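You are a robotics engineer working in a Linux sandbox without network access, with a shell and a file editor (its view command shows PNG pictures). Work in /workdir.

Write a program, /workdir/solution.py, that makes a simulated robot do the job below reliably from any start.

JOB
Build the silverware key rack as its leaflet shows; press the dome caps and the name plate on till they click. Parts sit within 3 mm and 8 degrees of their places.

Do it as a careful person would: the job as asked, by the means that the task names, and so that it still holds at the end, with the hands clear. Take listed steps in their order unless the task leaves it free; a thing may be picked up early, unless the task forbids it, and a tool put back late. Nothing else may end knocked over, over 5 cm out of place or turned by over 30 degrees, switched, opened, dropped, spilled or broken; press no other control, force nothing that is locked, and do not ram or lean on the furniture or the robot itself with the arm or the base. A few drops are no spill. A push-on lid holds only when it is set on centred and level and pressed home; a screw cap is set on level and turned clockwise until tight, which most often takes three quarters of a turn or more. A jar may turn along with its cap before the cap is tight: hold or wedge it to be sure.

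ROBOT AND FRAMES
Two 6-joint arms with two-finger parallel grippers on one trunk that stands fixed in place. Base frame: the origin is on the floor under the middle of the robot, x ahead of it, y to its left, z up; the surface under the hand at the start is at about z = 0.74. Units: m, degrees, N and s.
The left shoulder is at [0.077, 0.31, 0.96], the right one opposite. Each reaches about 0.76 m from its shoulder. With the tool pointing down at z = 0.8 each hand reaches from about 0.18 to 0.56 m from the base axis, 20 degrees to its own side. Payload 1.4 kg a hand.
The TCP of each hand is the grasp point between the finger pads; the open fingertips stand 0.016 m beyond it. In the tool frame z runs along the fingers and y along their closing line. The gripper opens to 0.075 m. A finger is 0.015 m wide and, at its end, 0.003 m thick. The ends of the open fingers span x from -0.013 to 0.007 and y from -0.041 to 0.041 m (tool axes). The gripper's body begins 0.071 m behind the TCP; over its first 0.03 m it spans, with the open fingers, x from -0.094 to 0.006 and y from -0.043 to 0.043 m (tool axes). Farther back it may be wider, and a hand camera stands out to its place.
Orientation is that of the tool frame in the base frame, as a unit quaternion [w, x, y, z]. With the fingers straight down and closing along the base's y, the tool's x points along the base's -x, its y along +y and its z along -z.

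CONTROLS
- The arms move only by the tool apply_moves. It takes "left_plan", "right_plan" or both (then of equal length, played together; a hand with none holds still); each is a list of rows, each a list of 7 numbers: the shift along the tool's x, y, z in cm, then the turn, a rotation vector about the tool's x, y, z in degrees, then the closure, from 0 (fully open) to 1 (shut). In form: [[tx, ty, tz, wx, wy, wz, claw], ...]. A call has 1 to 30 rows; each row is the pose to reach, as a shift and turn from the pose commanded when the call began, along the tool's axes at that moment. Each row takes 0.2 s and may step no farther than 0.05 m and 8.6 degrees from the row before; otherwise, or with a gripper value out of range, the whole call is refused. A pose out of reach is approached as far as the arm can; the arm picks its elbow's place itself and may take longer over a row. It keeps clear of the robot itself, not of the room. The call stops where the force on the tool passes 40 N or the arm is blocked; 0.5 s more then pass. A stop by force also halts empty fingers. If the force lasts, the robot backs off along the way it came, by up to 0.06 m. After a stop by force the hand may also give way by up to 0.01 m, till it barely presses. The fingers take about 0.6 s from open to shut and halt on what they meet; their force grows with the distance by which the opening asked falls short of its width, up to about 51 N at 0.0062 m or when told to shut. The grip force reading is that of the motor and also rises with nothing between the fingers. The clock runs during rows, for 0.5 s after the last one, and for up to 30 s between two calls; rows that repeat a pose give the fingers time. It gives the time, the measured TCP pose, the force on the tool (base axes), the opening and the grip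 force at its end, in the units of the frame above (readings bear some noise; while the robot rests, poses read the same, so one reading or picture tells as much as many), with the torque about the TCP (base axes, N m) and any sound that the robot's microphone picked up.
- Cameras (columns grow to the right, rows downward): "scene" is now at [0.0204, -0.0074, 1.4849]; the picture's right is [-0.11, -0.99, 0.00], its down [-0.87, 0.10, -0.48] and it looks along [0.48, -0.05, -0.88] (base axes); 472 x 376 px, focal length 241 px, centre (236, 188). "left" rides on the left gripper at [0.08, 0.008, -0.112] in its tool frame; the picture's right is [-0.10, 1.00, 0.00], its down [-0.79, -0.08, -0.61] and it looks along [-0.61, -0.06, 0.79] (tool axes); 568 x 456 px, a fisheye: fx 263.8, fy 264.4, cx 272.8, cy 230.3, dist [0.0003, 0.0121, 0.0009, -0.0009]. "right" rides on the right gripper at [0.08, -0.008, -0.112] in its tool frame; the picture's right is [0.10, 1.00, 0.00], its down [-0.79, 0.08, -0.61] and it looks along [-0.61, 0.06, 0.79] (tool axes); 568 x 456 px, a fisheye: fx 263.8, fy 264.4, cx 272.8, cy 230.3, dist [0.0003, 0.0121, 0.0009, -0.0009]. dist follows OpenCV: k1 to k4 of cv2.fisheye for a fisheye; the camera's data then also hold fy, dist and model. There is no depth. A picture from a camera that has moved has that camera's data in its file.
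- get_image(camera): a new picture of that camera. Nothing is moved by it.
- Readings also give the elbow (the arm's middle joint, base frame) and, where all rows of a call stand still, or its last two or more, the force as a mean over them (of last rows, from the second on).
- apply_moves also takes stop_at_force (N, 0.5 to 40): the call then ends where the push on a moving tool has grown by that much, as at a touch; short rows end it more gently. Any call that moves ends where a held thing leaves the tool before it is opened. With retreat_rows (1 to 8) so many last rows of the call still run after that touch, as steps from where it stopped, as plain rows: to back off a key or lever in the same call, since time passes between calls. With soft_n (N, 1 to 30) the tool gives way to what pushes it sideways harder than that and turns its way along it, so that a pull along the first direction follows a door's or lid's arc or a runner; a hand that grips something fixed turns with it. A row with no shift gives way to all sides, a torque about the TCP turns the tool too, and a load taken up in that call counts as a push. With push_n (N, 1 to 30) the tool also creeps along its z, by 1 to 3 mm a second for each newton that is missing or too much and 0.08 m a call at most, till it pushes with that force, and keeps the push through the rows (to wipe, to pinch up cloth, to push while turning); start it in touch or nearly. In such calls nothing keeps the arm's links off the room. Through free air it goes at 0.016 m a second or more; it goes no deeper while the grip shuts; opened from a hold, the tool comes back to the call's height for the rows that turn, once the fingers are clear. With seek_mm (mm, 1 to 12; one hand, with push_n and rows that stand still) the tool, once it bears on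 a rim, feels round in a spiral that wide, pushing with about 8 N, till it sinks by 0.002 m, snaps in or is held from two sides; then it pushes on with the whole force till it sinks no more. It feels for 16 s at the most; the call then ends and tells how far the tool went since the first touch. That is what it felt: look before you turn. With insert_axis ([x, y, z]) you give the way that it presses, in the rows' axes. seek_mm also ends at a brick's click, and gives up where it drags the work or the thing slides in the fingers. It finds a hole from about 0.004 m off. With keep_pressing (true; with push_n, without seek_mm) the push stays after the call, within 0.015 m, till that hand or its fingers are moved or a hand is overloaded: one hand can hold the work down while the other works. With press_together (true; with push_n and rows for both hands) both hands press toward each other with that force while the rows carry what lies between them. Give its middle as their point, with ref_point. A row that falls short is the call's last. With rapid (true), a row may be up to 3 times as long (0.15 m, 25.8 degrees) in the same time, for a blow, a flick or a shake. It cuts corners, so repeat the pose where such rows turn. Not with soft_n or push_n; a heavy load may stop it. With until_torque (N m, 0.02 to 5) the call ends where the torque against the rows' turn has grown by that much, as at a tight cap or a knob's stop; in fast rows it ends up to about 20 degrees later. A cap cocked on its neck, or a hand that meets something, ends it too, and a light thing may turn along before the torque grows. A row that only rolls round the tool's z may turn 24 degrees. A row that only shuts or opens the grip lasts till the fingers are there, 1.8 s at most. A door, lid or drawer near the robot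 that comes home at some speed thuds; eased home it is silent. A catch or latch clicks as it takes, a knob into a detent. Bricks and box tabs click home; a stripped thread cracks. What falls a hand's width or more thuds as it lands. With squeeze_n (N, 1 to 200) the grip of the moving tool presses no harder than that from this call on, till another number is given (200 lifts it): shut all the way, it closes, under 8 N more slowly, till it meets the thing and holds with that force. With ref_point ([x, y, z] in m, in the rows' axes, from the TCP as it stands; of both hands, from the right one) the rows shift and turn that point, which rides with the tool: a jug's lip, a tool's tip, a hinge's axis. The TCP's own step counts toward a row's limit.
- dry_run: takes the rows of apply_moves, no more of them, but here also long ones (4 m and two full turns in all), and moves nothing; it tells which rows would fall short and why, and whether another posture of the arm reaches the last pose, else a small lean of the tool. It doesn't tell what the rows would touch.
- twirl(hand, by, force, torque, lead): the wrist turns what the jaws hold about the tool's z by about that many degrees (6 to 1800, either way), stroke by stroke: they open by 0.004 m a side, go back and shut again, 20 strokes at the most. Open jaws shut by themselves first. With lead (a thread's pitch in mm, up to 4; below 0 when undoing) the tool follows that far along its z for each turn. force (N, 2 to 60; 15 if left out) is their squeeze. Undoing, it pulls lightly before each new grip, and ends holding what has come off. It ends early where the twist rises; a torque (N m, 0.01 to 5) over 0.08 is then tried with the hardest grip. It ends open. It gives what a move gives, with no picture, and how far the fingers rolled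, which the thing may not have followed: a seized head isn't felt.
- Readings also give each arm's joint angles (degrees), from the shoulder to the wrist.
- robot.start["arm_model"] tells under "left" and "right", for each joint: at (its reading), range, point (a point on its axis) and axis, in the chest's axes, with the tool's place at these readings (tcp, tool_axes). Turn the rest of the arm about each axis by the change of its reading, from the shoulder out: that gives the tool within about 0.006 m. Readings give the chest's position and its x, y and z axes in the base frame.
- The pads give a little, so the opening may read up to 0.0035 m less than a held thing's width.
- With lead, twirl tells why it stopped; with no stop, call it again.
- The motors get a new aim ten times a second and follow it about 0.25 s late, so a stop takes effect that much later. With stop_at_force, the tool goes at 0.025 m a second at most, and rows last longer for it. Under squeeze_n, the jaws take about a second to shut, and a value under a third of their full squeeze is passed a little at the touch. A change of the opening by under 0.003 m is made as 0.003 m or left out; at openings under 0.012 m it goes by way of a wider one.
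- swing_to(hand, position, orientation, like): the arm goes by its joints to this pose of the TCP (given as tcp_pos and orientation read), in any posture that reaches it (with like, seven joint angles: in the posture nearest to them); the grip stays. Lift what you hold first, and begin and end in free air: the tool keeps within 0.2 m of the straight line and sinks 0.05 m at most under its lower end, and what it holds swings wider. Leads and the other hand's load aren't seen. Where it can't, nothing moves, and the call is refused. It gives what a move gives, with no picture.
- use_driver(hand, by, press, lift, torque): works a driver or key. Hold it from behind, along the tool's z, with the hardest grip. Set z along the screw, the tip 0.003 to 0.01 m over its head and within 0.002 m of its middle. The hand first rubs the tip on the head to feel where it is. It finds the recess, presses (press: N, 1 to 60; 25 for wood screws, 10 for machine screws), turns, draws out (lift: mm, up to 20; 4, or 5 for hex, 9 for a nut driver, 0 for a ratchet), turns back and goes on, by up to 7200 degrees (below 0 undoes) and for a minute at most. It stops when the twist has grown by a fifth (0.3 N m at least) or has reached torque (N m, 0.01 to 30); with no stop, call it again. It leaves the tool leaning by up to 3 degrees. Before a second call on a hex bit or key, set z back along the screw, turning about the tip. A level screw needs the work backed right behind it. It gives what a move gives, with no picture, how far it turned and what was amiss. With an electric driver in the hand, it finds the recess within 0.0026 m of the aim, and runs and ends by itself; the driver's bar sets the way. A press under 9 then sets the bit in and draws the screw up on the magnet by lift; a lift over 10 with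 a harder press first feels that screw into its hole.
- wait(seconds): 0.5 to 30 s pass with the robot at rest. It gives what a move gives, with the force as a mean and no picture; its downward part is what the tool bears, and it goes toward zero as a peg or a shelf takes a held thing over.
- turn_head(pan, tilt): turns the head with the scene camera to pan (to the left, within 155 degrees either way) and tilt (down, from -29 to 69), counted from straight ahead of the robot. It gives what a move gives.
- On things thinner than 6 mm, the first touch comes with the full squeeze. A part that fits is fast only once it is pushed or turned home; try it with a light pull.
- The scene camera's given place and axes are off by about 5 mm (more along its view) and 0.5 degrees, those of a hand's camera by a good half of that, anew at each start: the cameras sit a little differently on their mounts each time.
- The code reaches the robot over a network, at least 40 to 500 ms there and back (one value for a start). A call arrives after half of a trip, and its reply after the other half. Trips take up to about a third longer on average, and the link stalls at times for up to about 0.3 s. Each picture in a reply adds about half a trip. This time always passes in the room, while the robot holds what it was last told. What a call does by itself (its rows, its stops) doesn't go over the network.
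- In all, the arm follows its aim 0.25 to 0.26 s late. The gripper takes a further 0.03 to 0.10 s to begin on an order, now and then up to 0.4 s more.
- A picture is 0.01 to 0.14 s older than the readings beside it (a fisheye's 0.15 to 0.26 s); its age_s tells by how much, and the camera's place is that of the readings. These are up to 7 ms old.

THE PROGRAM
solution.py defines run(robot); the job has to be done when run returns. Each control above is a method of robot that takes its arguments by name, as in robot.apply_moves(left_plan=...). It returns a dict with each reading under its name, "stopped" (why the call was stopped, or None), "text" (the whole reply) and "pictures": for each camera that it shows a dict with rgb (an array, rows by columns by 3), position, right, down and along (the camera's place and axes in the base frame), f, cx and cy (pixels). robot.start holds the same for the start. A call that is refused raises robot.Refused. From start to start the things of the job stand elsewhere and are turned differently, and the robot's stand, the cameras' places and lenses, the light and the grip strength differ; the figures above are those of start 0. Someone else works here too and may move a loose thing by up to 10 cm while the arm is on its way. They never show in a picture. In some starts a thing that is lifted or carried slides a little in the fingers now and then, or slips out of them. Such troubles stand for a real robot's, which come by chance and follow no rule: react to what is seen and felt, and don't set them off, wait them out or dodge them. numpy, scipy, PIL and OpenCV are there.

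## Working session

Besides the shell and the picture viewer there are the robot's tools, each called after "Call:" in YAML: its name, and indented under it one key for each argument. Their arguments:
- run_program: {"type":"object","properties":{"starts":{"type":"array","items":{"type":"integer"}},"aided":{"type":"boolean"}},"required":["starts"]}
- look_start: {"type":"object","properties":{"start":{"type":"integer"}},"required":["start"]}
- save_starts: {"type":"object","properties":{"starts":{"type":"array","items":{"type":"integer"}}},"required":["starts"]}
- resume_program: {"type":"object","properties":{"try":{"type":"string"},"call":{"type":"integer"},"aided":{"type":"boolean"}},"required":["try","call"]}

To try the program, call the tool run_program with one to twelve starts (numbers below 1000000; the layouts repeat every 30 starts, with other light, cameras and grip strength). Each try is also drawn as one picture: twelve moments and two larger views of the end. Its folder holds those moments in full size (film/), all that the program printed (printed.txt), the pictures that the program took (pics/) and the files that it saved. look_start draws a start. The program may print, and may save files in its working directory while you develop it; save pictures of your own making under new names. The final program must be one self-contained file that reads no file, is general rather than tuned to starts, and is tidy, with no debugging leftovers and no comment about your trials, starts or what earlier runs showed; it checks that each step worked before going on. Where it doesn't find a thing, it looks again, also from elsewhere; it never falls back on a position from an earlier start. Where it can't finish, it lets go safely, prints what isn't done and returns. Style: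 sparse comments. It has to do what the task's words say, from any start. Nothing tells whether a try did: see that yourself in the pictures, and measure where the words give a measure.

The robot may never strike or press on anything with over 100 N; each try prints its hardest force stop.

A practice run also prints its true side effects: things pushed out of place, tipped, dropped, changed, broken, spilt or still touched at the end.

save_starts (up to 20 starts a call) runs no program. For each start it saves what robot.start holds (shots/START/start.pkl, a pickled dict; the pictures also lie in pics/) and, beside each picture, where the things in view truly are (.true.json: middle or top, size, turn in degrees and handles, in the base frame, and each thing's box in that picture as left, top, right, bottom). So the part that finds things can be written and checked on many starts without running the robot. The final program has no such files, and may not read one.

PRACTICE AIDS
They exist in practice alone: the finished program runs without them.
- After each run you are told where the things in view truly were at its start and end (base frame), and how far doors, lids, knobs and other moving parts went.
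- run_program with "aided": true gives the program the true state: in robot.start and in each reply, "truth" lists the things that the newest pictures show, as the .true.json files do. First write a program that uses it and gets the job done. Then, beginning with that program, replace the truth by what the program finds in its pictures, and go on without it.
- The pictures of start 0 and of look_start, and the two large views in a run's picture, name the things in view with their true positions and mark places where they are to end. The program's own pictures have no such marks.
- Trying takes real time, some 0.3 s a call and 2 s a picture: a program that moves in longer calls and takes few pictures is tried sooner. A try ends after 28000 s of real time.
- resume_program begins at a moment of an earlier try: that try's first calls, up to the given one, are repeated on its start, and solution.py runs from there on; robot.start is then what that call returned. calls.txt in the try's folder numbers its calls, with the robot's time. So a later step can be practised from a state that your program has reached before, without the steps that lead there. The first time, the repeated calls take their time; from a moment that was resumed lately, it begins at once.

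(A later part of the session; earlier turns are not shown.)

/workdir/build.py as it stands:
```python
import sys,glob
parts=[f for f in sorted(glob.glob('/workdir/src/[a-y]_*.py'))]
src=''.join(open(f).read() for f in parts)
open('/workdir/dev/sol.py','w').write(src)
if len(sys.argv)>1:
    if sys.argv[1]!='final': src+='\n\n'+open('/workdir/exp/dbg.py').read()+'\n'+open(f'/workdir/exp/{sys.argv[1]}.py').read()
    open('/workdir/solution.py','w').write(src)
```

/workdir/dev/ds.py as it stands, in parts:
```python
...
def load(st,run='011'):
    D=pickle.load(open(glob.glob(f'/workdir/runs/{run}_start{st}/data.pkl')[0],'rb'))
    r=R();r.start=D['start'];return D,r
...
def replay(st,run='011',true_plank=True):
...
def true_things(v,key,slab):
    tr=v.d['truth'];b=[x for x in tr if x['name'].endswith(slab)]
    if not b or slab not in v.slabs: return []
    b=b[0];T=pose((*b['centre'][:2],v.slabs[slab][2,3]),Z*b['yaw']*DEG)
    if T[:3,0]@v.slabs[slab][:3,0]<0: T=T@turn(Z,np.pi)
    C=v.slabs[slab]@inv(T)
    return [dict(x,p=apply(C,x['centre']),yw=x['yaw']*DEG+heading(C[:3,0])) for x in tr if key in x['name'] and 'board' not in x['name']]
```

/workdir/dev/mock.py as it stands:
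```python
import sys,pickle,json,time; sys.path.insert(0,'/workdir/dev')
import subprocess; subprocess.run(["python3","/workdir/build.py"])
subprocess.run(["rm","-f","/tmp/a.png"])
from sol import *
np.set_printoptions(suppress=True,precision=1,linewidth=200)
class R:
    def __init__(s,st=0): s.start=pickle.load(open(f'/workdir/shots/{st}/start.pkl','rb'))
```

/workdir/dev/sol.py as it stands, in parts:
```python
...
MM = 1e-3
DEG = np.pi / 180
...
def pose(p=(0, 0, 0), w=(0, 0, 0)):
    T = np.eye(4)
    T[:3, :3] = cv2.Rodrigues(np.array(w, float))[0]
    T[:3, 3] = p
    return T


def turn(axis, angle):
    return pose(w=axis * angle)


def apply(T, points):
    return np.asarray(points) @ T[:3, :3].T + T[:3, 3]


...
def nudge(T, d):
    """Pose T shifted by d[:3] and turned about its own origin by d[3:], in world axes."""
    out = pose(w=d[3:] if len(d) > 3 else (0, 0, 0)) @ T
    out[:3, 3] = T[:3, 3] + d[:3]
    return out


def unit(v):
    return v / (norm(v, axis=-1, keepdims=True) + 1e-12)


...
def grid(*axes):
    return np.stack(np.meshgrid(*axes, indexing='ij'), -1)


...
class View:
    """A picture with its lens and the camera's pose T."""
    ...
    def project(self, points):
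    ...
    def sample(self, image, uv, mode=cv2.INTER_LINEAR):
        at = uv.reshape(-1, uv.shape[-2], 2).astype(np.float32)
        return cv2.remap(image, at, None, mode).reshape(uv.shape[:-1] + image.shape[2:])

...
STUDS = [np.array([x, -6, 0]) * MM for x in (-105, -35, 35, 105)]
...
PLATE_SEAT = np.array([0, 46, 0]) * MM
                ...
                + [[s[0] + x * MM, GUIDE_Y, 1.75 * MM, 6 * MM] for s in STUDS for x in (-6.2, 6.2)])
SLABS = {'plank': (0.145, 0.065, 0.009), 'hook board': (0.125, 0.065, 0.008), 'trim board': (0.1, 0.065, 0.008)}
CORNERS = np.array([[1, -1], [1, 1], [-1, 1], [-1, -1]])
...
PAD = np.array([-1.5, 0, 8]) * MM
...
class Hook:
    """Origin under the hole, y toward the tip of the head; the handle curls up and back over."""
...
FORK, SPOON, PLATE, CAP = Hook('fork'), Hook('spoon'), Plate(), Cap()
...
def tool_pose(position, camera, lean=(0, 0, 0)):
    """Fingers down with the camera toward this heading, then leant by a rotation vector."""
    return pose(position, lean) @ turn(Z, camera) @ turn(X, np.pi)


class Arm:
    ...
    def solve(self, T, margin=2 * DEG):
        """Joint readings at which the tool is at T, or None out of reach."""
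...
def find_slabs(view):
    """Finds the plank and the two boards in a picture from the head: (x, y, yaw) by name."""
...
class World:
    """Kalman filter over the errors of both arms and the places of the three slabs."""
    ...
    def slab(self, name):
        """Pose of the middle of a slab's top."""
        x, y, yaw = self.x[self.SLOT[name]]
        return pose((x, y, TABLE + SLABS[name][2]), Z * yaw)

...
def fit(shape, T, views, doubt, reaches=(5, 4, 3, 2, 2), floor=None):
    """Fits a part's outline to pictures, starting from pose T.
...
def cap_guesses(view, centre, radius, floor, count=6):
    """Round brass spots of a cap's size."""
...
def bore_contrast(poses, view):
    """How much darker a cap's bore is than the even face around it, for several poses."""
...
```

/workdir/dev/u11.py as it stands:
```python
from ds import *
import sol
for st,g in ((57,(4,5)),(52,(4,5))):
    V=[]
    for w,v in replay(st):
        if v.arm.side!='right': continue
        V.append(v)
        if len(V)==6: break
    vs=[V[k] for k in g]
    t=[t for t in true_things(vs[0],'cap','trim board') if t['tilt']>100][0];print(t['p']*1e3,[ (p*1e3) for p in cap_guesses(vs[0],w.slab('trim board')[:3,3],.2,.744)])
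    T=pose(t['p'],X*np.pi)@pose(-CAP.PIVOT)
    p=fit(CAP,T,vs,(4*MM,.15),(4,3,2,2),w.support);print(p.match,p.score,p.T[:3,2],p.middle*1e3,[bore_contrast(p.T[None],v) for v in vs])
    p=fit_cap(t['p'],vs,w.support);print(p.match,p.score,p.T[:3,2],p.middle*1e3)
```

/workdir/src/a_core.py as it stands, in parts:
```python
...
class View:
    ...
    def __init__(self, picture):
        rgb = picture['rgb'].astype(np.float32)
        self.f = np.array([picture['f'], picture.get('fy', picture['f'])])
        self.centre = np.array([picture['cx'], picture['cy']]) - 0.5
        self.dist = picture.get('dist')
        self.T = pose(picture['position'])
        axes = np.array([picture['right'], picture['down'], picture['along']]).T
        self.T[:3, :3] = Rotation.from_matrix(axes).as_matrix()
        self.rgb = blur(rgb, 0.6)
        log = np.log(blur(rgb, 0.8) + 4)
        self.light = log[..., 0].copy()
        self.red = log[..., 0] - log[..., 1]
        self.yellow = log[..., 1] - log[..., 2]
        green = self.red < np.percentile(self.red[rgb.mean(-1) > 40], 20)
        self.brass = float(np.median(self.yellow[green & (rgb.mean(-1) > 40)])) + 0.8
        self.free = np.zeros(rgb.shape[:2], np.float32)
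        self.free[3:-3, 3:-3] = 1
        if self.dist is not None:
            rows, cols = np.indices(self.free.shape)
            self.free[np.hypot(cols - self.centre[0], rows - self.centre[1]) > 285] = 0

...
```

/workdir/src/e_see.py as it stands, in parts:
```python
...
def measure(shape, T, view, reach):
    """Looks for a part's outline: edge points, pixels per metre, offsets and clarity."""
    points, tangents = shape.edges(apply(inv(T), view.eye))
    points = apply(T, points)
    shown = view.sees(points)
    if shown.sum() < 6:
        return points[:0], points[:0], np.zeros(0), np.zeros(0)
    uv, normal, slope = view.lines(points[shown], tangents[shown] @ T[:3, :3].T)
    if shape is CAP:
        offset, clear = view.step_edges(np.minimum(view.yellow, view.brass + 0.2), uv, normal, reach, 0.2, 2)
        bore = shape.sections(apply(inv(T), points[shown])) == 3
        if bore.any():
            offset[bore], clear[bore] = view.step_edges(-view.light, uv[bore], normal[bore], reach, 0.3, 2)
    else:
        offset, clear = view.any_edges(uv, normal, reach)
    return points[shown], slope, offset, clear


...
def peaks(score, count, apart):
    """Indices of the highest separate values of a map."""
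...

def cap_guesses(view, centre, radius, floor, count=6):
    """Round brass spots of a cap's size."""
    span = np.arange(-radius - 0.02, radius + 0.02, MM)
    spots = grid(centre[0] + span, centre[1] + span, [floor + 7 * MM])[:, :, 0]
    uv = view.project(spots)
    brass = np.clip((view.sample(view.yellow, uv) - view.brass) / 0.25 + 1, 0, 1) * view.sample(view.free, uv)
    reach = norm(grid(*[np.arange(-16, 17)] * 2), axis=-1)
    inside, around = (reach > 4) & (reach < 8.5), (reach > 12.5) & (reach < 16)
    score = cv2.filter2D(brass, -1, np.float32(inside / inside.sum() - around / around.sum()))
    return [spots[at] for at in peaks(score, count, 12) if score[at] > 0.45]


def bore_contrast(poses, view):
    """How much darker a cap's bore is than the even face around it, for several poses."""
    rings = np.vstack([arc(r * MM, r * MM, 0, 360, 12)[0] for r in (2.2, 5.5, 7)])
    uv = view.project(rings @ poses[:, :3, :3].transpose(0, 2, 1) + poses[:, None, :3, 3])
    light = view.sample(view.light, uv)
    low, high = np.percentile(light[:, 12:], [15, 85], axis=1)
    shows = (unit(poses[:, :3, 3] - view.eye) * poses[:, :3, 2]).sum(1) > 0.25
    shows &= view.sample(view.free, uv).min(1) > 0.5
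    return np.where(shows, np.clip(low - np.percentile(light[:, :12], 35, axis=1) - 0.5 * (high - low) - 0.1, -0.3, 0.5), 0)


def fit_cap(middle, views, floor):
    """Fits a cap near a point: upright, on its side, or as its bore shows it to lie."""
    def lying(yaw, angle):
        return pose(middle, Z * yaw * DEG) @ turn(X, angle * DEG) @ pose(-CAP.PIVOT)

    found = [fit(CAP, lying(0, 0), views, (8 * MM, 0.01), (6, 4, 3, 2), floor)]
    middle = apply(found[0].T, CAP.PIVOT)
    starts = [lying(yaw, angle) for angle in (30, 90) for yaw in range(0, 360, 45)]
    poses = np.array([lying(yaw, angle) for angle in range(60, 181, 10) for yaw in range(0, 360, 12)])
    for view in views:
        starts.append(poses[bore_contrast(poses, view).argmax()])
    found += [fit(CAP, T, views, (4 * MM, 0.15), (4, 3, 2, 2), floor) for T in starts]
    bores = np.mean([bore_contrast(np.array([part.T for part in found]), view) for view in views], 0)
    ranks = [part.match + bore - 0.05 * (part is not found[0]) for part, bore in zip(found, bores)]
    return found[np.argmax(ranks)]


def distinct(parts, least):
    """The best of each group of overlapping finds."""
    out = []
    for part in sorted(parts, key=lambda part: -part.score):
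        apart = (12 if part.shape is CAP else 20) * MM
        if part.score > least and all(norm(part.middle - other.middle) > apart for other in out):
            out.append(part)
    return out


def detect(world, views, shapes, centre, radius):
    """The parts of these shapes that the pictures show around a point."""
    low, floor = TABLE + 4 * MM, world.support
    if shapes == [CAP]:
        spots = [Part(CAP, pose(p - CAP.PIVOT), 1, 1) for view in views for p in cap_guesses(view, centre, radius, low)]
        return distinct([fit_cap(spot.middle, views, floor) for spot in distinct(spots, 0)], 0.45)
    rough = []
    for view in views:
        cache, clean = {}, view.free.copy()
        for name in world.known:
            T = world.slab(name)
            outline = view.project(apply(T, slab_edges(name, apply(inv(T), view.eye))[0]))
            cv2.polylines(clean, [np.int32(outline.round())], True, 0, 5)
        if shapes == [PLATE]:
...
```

```bash
cd /workdir/dev; cat >> u11.py <<'E'
middle=apply(p.T,CAP.PIVOT)
def lying(yaw, angle): return pose(middle, Z * yaw * DEG) @ turn(X, angle * DEG) @ pose(-CAP.PIVOT)
poses = np.array([lying(yaw, angle) for angle in range(60, 181, 10) for yaw in range(0, 360, 12)])
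b=bore_contrast(poses,vs[0]).reshape(13,30);print((b*10).round().astype(int)[6:])
p=fit(CAP,poses[b.argmax()],vs,(4*MM,.15),(4,3,2,2),w.support);print(p.match,p.score,p.T[:3,2],p.middle*1e3,[bore_contrast(p.T[None],v) for v in vs])
E
python3 u11.py | tail -8
```

```text
[[-3 -3 -3 -3 -3 -3 -3 -3 -3 -3  0  0  0  0  0  0  0  0  0  0  0  0  0 -3 -3 -3 -3 -3 -3 -3]
 [-3 -3 -3 -3 -3 -3 -3 -3 -3 -3 -3  0  0  0  0  0  0  0  0  0  0  0 -3 -3 -3 -3 -3 -3 -3 -3]
 [-3 -3 -3 -3 -3 -3 -3 -3 -3 -3 -3 -3  0  0  0  0  0  0  0  0 -3 -3 -3 -3 -3 -3 -3 -3 -3 -2]
 [ 5  5  4  3  1 -1 -3 -3 -3 -3 -3 -3 -3 -3 -3 -3 -3 -3 -3 -3 -3 -3 -3 -3 -3 -3 -2  0  2  3]
 [ 5  5  5  5  3  2  0 -2 -3 -3 -3 -3 -3 -3 -3 -3 -3 -3 -3 -3 -3 -3 -3 -3 -3  0  2  3  4  5]
 [ 5  5  5  5  3  3  1 -1  0 -2 -3 -3 -3 -3 -3 -3 -3 -3 -3 -3 -3 -3 -3 -1 -1  0  2  3  5  5]
 [ 0 -1  0  0  0  0 -1  0  0  0  0 -1  0  0  0  0 -1  0  0  0  0 -1  0  0  0  0 -1  0  0  0]]
0.5724835397610806 0.5273996749558401 [ 0.  -0.4 -0.9] [ 430.1 -256.7  745.9] [array([-0.3]), array([0.])]
```

```bash
cd /workdir; python3 - <<'E'
s=open('src/e_see.py').read()
a=s.index('def fit_cap(');b=s.index('def distinct(')
s=s[:a]+'''def fit_cap(middle, views, floor):
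    """Fits a cap near a point: upright, tipped, or turned so that its bore shows."""
    def lying(yaw, angle):
        return pose(middle, Z * yaw * DEG) @ turn(X, angle * DEG) @ pose(-CAP.PIVOT)

    found = [fit(CAP, lying(0, 0), views, (8 * MM, 0.01), (6, 4, 3, 2), floor)]
    middle = apply(found[0].T, CAP.PIVOT)
    starts = [lying(yaw, angle) for angle in (30, 90) for yaw in range(0, 360, 45)]
    turned = [lying(yaw, angle) for angle in (90, 150) for yaw in range(0, 360, 30)] + [lying(0, 180)]
    for view in views:
        facing = [T for T in turned if unit(middle - view.eye) @ T[:3, 2] > 0.3]
        poses = np.array([nudge(T, d) for T in facing for d in grid(*[np.arange(-4, 5) * MM] * 2, [0]).reshape(-1, 3)])
        contrast = bore_contrast(poses, view).reshape(len(facing), -1)
        starts += [poses[i * 81 + row.argmax()] for i, row in enumerate(contrast) if row.max() > 0.1]
    found += [fit(CAP, T, views, (3 * MM, 0.12), (3, 3, 2), floor) for T in starts]
    bores = np.array([bore_contrast(np.array([part.T for part in found]), view) for view in views])
    bores = np.clip(bores, -0.2, 0.2).sum(0) / np.maximum((bores != 0).sum(0), 1)
    return found[np.argmax([part.match - 0.05 * (part is not found[0]) for part in found] + bores)]


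'''+s[b:]
s=s.replace("np.where(shows, np.clip(low - np.percentile(light[:, :12], 35, axis=1) - 0.5 * (high - low) - 0.1, -0.3, 0.5), 0)","shows * (low - np.percentile(light[:, :12], 35, axis=1) - 0.5 * (high - low) - 0.05)")
s=s.replace("""reach, 0.3, 2)
""","""reach, 0.15, 2)
""")
s=s.replace("""    brass = np.clip((view.sample(view.yellow, uv) - view.brass) / 0.25 + 1, 0, 1) * view.sample(view.free, uv)
""","""    brass = np.clip((view.sample(view.yellow, uv) - view.brass) / 0.25 + 1, 0, 1) * view.sample(view.free, uv)
""")
open('src/e_see.py','w').write(s)
E
cd dev; python3 u7.py cap 2 2>&1 | cut -c1-200| grep -E "BAD|MISS|FALSE|rror"
```

```text
34 1 0.55 0.63 0.66 MISS dome  t180 FALSE cap 0.46 (1.1s)
36 3 0.80 0.64 BAD cap t0 [ 3.3  2.3  3.5 29.4] 0.59 0.70 (0.9s)
38 1 0.64 0.74 0.60 0.51 BAD cap t32 [  0.5   3.4  -4.1 -32. ] (1.2s)
38 3 0.75 0.67 MISS dome  t0 0.77 (1.0s)
38 5 0.68 0.66 MISS dome  t0 0.71 (0.9s)
41 1 MISS dome  t180 0.49 0.68 0.72 (1.0s)
49 5 MISS dome  t0 0.82 0.81 0.58 (0.9s)
52 1 0.78 0.70 0.67 MISS dome  t180 (0.9s)
57 1 0.74 MISS dome  t180 0.56 0.67 (1.2s)
57 5 MISS dome  t180 0.59 (1.0s)
```

View /tmp/a.png

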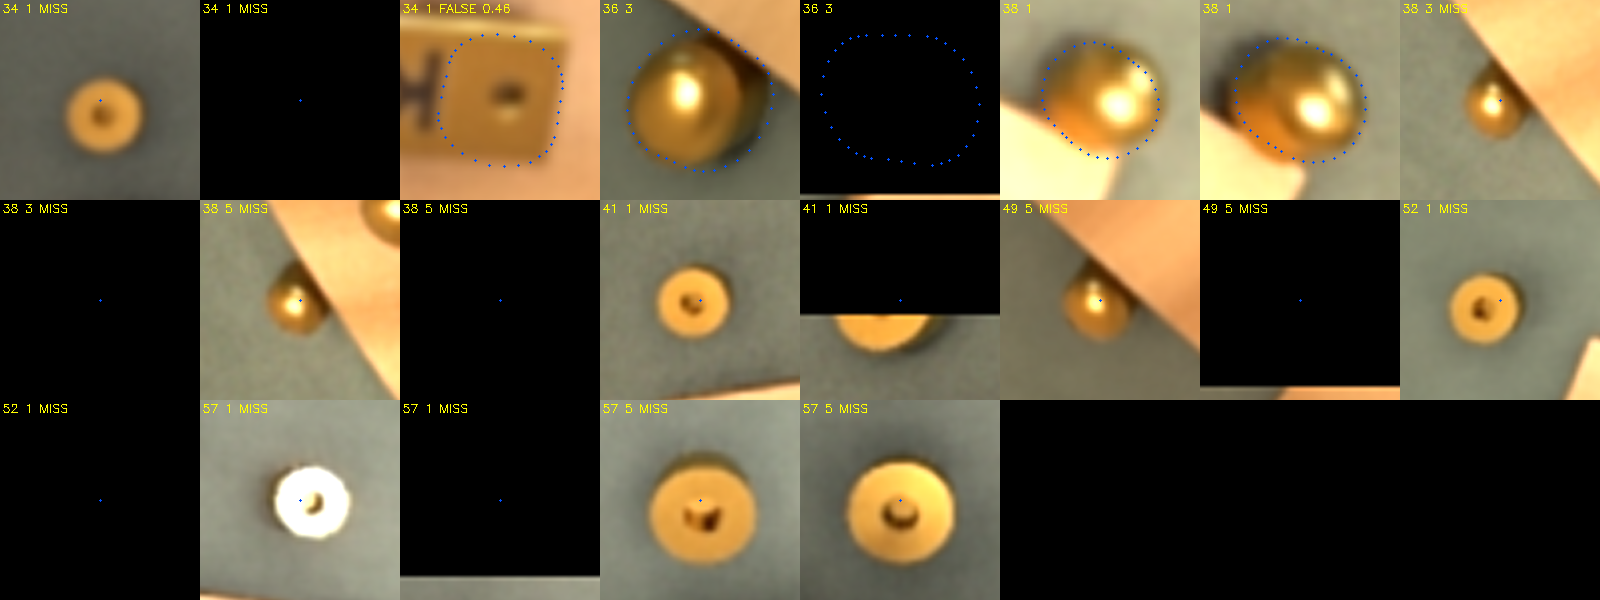

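```bash
cd /workdir/dev; cat > u11.py <<'E'
from ds import *
for st,g in ((57,(4,5)),(52,(0,1)),(49,(4,5)),(34,(0,1))):
    V=[]
    for w,v in replay(st):
        if v.arm.side!='right': continue
        V.append(v)
        if len(V)==g[1]+1: break
    vs=[V[k] for k in g];print(st,w.slab('trim board')[:3,3]*1e3,[v.brass for v in vs])
    G=[p for v in vs for p in cap_guesses(v,w.slab('trim board')[:3,3],.2,.744)]
    for t in true_things(vs[0],'cap','trim board'):
        p=fit_cap(t['p'],vs,w.support);print(t['p']*1e3,t['tilt'],round(min(norm(g-t['p']) for g in G)*1e3),round(p.score,2),p.T[:3,2],[v.sample(v.yellow,v.project(t['p']+np.array([[.006,0,0],[-.006,0,0]]))) for v in vs])
E
python3 u11.py | sed 's/array//g;s/, dtype=float32//g'
```

```text
57 [ 516.9 -301.3  748. ] [0.9315040588378907, 0.9304900646209717]
[ 523.3 -426.4  747. ] 180 73 0.0 [0. 0. 1.] [([0.1, 0. ]), ([0.6, 0.2])]
[ 422.  -246.5  747. ] 180 133 0.76 [ 0.1  0.1 -1. ] [([1. , 0.7]), ([0.8, 0.8])]
[ 594.2 -401.3  747. ] 0 7 0.36 [ 0. -0.  1.] [([0.1, 0.1]), ([0.5, 1.2])]
[ 444.2 -407.5  747. ] 0 6 0.59 [ 0. -0.  1.] [([0.9, 1. ]), ([0., 0.])]
52 [ 497.3 -128.5  748. ] [0.9835274696350098, 0.9835861206054688]
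[ 453.5 -100.1  755. ] 0 4 0.78 [-0. -0.  1.] [([1. , 1.2]), ([1.2, 1.2])]
[511.5 -42.1 755. ] 0 4 0.7 [0. 0. 1.] [([1. , 1.2]), ([1. , 1.1])]
[ 435.8 -181.4  755. ] 0 4 0.67 [-0. -0.  1.] [([1.1, 0.9]), ([1.1, 0. ])]
[ 433.1 -256.4  747. ] 180 74 0.65 [ 0.3 -0.2 -0.9] [([0.9, 0.7]), ([0., 0.])]
49 [ 505.1 -355.3  748. ] [1.0313566207885743, 1.0211565971374512]
[ 493.7 -465.6  747. ] 0 6 0.43 [-0.  -0.5  0.9] [([0.9, 0.9]), ([0., 0.])]
[ 488.  -296.5  755. ] 0 4 0.82 [-0.  0.  1.] [([1. , 1.1]), ([1. , 1.1])]
[ 473.4 -378.4  755. ] 0 4 0.81 [-0.  0.  1.] [([1.1, 1. ]), ([1.1, 1.1])]
[ 581.  -421.3  747. ] 0 5 0.58 [0. 0. 1.] [([0.9, 0.2]), ([1. , 1.1])]
34 [ 514.6 -356.3  748. ] [0.9231522560119629, 0.9239743232727051]
[ 551.5 -467.3  747. ] 0 5 0.55 [0. 0. 1.] [([0.9, 1. ]), ([0.3, 0.8])]
[ 557.  -258.4  755. ] 0 4 0.63 [ 0. -0.  1.] [([0.9, 0.8]), ([0.6, 0.4])]
[ 598.1 -249.1  747. ] 0 8 0.66 [-0.  0.  1.] [([0.8, 0.8]), ([0.8, 0.5])]
[ 423.  -434.2  747. ] 180 127 0.67 [ 0.2 -0.3 -0.9] [([0.8, 0.7]), ([0., 0.])]
```

```bash
cd /workdir; python3 - <<'E'
s=open('src/e_see.py').read()
a=s.index('def cap_guesses(');b=s.index('def bore_contrast(')
s=s[:a]+'''def cap_guesses(view, centre, radius, floor, count=8):
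    """Round spots of a cap's size that are yellower than what lies around them."""
    span = np.arange(-radius - 0.02, radius + 0.02, MM)
    spots = grid(centre[0] + span, centre[1] + span, [floor + 7 * MM])[:, :, 0]
    uv = view.project(spots)
    reach = norm(grid(*[np.arange(-16, 17)] * 2), axis=-1)
    brass = cv2.morphologyEx(view.sample(view.metal, uv), cv2.MORPH_TOPHAT, np.uint8(reach < 16))
    inside, around = (reach > 3) & (reach < 8.5), (reach > 12.5) & (reach < 16)
    score = cv2.filter2D(np.minimum(brass, 0.5) * view.sample(view.free, uv), -1,
                         np.float32(inside / inside.sum() - around / around.sum()))
    return [spots[at] for at in peaks(score, count, 12) if score[at] > 0.17]


'''+s[b:]
s=s.replace("np.minimum(view.yellow, view.brass + 0.2)","view.metal")
s=s.replace("distinct(spots, 0)], 0.45)","distinct(spots, 0)], 0.42)")
open('src/e_see.py','w').write(s)
s=open('src/a_core.py').read()
s=s.replace("        self.free = np.zeros(","        self.metal = np.where(self.rgb.min(-1) > 215, self.brass, np.minimum(self.yellow, self.brass + 0.2))\n        self.free = np.zeros(")
open('src/a_core.py','w').write(s)
E
cd dev; python3 u7.py cap 2 2>&1 | cut -c1-200| grep -E "BAD|MISS|FALSE|rror"; python3 u7.py cap 1 2>&1 | grep -E "MISS|cap t1[48].* -1" | cut -c1-150
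```

```text
34 1 0.55 0.63 0.66 0.67 FALSE cap 0.46 (1.0s)
34 5 0.77 0.58 0.54 0.77 FALSE cap 0.55 (1.4s)
38 1 0.65 0.74 0.60 0.51 BAD cap t32 [  0.5   3.4  -4.1 -32. ] (1.5s)
38 5 0.68 0.66 0.44 0.71 FALSE cap 0.44 (1.7s)
41 1 0.70 0.49 0.68 0.72 FALSE cap 0.44 (1.3s)
48 1 0.69 0.57 0.66 0.51 FALSE cap 0.42 (0.8s)
52 1 0.78 0.70 0.67 0.65 BAD cap t180 [  4.   -3.3   0.7 -21.2] (1.2s)
53 1 0.57 0.79 0.72 0.47 FALSE cap 0.43 (0.9s)
59 3 0.82 0.65 0.60 FALSE cap 0.42 (1.3s)
38 3 0.62 BAD cap t180 [   1.5    1.6    0.1 -180. ] 0.65 (0.3s)
41 0 0.65 MISS dome  t28 0.59 0.56 (0.5s)
41 1 MISS dome  t28 0.56 0.69 (0.5s)
49 0 0.48 0.62 0.61 MISS dome  t0 (0.5s)
53 0 0.62 0.55 MISS dome  t32 (0.5s)
53 1 0.56 0.70 0.66 MISS dome  t32 (0.5s)
57 0 0.60 0.65 MISS dome  t0 0.62 (0.6s)
```

```bash
cd /workdir/dev; cat > u12.py <<'E'
from mock import *
for st in range(30):
    r=R(st);s=r.start;f=find_slabs(View(s['pictures']['scene']))
    tr={t['name']:t for t in json.load(open(f'/workdir/shots/{st}/pics/000_scene.true.json'))['things']}
    o=[]
    for n,k in (('plank','key rack plank'),('hook board','hook board'),('trim board','trim board')):
        o.append(f"{n[0]}:{norm(f[n][:2]-tr[k]['centre'][:2])*1e3:.0f}" if n in f and k in tr else f'{n[0]}:--')
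    p=tr['key rack plank']
    print(st,*o,p['centre'][:2],p['yaw'],'L',np.round(s['left_tcp_pos'],2).tolist(),'R',np.round(s['right_tcp_pos'],2).tolist())
E
python3 u12.py
cat > u13.py <<'E'
from mock import *
w=World(R(0));L,Rr=w.arms
def ok(a,T): return all(a.solve(nudge(T,Z*h),3*DEG) is not None for h in (0,.025))
def need(a,P,point,heads):
    for p in range(0,31,5):
        if any(ok(a,P@pose(point)@tool_pose((0,0,0),h*DEG)@turn(Y,-s*p*DEG)@pose(-PAD)) for h in heads for s in (1,-1)): return p
    return 99
for up in (150,165,180,195):
    for x in (.27,.29,.31):
        o=[]
        for y in (0,.02,.04):
            P=pose((x,y,.749),Z*(up-90)*DEG)
            o.append(([need(L,P,s+Hook.GRIP,[90]) for s in STUDS],[need(Rr,P,s+Z*.013,[-45,-135,0,180,90]) for s in STUDS],need(Rr,P,PLATE_SEAT+Z*.008,[0,180])))
        print(up,x,*o)
E
python3 u13.py | tr -d ','
```

```text
0 p:12 h:9 t:13 [0.527, -0.075] -90.0 L [0.27, 0.45, 1.02] R [0.25, -0.48, 0.97]
1 p:4 h:10 t:3 [0.51, -0.01] -86.0 L [0.27, 0.45, 1.01] R [0.26, -0.47, 0.95]
2 p:10 h:-- t:8 [0.477, -0.074] -90.0 L [0.32, 0.08, 0.96] R [0.31, -0.54, 0.96]
3 p:3 h:1 t:8 [0.462, 0.039] -25.0 L [0.24, 0.49, 1.02] R [0.28, -0.43, 0.95]
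4 p:5 h:6 t:6 [0.465, -0.063] -93.0 L [0.28, 0.45, 0.96] R [0.3, -0.55, 0.96]
5 p:3 h:587 t:-- [0.522, 0.042] -7.0 L [0.3, 0.15, 1.02] R [0.26, -0.47, 0.95]
6 p:11 h:13 t:14 [0.463, 0.022] 10.0 L [0.32, 0.53, 0.96] R [0.27, -0.46, 0.95]
7 p:4 h:6 t:5 [0.572, 0.05] 89.0 L [0.25, 0.48, 0.98] R [0.27, -0.45, 1.01]
8 p:6 h:5 t:9 [0.478, 0.098] -12.0 L [0.27, 0.57, 0.96] R [0.29, -0.42, 0.98]
9 p:5 h:6 t:3 [0.508, 0.057] 170.0 L [0.27, 0.57, 0.96] R [0.29, -0.42, 0.99]
10 p:4 h:6 t:8 [0.465, -0.085] -93.0 L [0.27, 0.45, 1.01] R [0.25, -0.48, 0.95]
11 p:8 h:8 t:7 [0.5, -0.125] -180.0 L [0.29, 0.42, 0.95] R [0.23, -0.5, 0.99]
12 p:6 h:7 t:8 [0.482, 0.034] -11.0 L [0.3, 0.55, 0.96] R [0.28, -0.44, 0.98]
13 p:5 h:-- t:6 [0.543, 0.035] 39.0 L [0.34, 0.2, 0.96] R [0.27, -0.45, 0.95]
14 p:7 h:5 t:7 [0.493, -0.125] -168.0 L [0.28, 0.43, 0.99] R [0.3, -0.55, 0.96]
15 p:2 h:5 t:-- [0.505, -0.045] -174.0 L [0.27, 0.46, 0.98] R [0.31, -0.12, 0.96]
16 p:6 h:9 t:6 [0.567, -0.064] -85.0 L [0.28, 0.44, 0.95] R [0.24, -0.48, 1.02]
17 p:9 h:15 t:-- [0.496, -0.011] 163.0 L [0.33, 0.52, 0.96] R [0.26, -0.46, 0.97]
18 p:6 h:5 t:-- [0.496, 0.016] 136.0 L [0.25, 0.47, 0.99] R [0.27, -0.45, 0.95]
19 p:7 h:8 t:-- [0.466, -0.064] 178.0 L [0.28, 0.44, 0.95] R [0.36, -0.21, 0.96]
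20 p:20 h:23 t:19 [0.475, 0.076] -88.0 L [0.22, 0.51, 1.01] R [0.29, -0.41, 0.95]
21 p:10 h:13 t:-- [0.502, -0.013] 9.0 L [0.27, 0.45, 1.0] R [0.26, -0.48, 1.02]
22 p:10 h:12 t:-- [0.463, 0.15] -26.0 L [0.24, 0.6, 0.96] R [0.27, -0.01, 0.98]
23 p:10 h:11 t:17 [0.468, -0.013] -3.0 L [0.3, 0.55, 0.96] R [0.28, -0.44, 0.95]
24 p:6 h:9 t:-- [0.496, 0.103] -171.0 L [0.29, 0.56, 0.96] R [0.32, -0.1, 0.96]
25 p:4 h:-- t:8 [0.474, -0.063] 137.0 L [0.32, 0.09, 0.96] R [0.3, -0.56, 0.96]
26 p:3 h:2 t:7 [0.493, 0.036] 174.0 L [0.24, 0.48, 1.01] R [0.28, -0.44, 0.95]
27 p:1 h:1 t:-- [0.467, -0.022] 164.0 L [0.27, 0.46, 1.01] R [0.31, -0.11, 0.99]
28 p:13 h:16 t:12 [0.471, -0.03] 14.0 L [0.27, 0.45, 0.97] R [0.25, -0.48, 0.99]
29 p:12 h:10 t:12 [0.477, 0.018] 6.0 L [0.32, 0.53, 0.96] R [0.27, -0.46, 0.95]
150 0.27 ([0 0 0 0] [0 0 0 0] 0) ([0 0 0 0] [0 0 0 0] 0) ([0 0 0 0] [0 0 0 0] 0)
150 0.29 ([0 0 0 0] [0 0 0 0] 0) ([0 0 0 0] [0 0 0 0] 0) ([0 0 0 0] [0 0 0 0] 0)
150 0.31 ([5 0 0 0] [0 0 0 0] 0) ([0 0 0 0] [0 0 0 0] 0) ([0 0 0 0] [0 0 0 5] 0)
165 0.27 ([0 0 0 0] [0 0 0 0] 0) ([0 0 0 0] [0 0 0 0] 0) ([0 0 0 0] [0 0 0 0] 0)
165 0.29 ([0 0 0 0] [0 0 0 0] 0) ([0 0 0 0] [0 0 0 0] 0) ([0 0 0 0] [0 0 0 0] 0)
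165 0.31 ([5 0 0 0] [0 0 0 0] 0) ([0 0 0 0] [0 0 0 0] 0) ([0 0 0 0] [0 0 0 5] 0)
180 0.27 ([0 0 0 0] [0 0 0 0] 0) ([0 0 0 0] [0 0 0 0] 0) ([0 0 0 0] [0 0 0 0] 0)
180 0.29 ([0 0 0 0] [0 0 0 0] 0) ([0 0 0 0] [0 0 0 0] 0) ([0 0 0 0] [0 0 0 0] 0)
180 0.31 ([5 0 0 0] [0 0 0 0] 0) ([0 0 0 0] [0 0 0 0] 0) ([0 0 0 0] [0 0 0 0] 0)
195 0.27 ([0 0 0 0] [0 0 0 0] 0) ([0 0 0 0] [0 0 0 0] 0) ([0 0 0 0] [0 0 0 0] 0)
195 0.29 ([0 0 0 0] [0 0 0 0] 0) ([0 0 0 0] [0 0 0 0] 0) ([0 0 0 0] [0 0 0 0] 0)
195 0.31 ([5 0 0 0] [0 0 0 0] 0) ([0 0 0 0] [0 0 0 0] 0) ([0 0 0 0] [0 0 0 0] 0)
```

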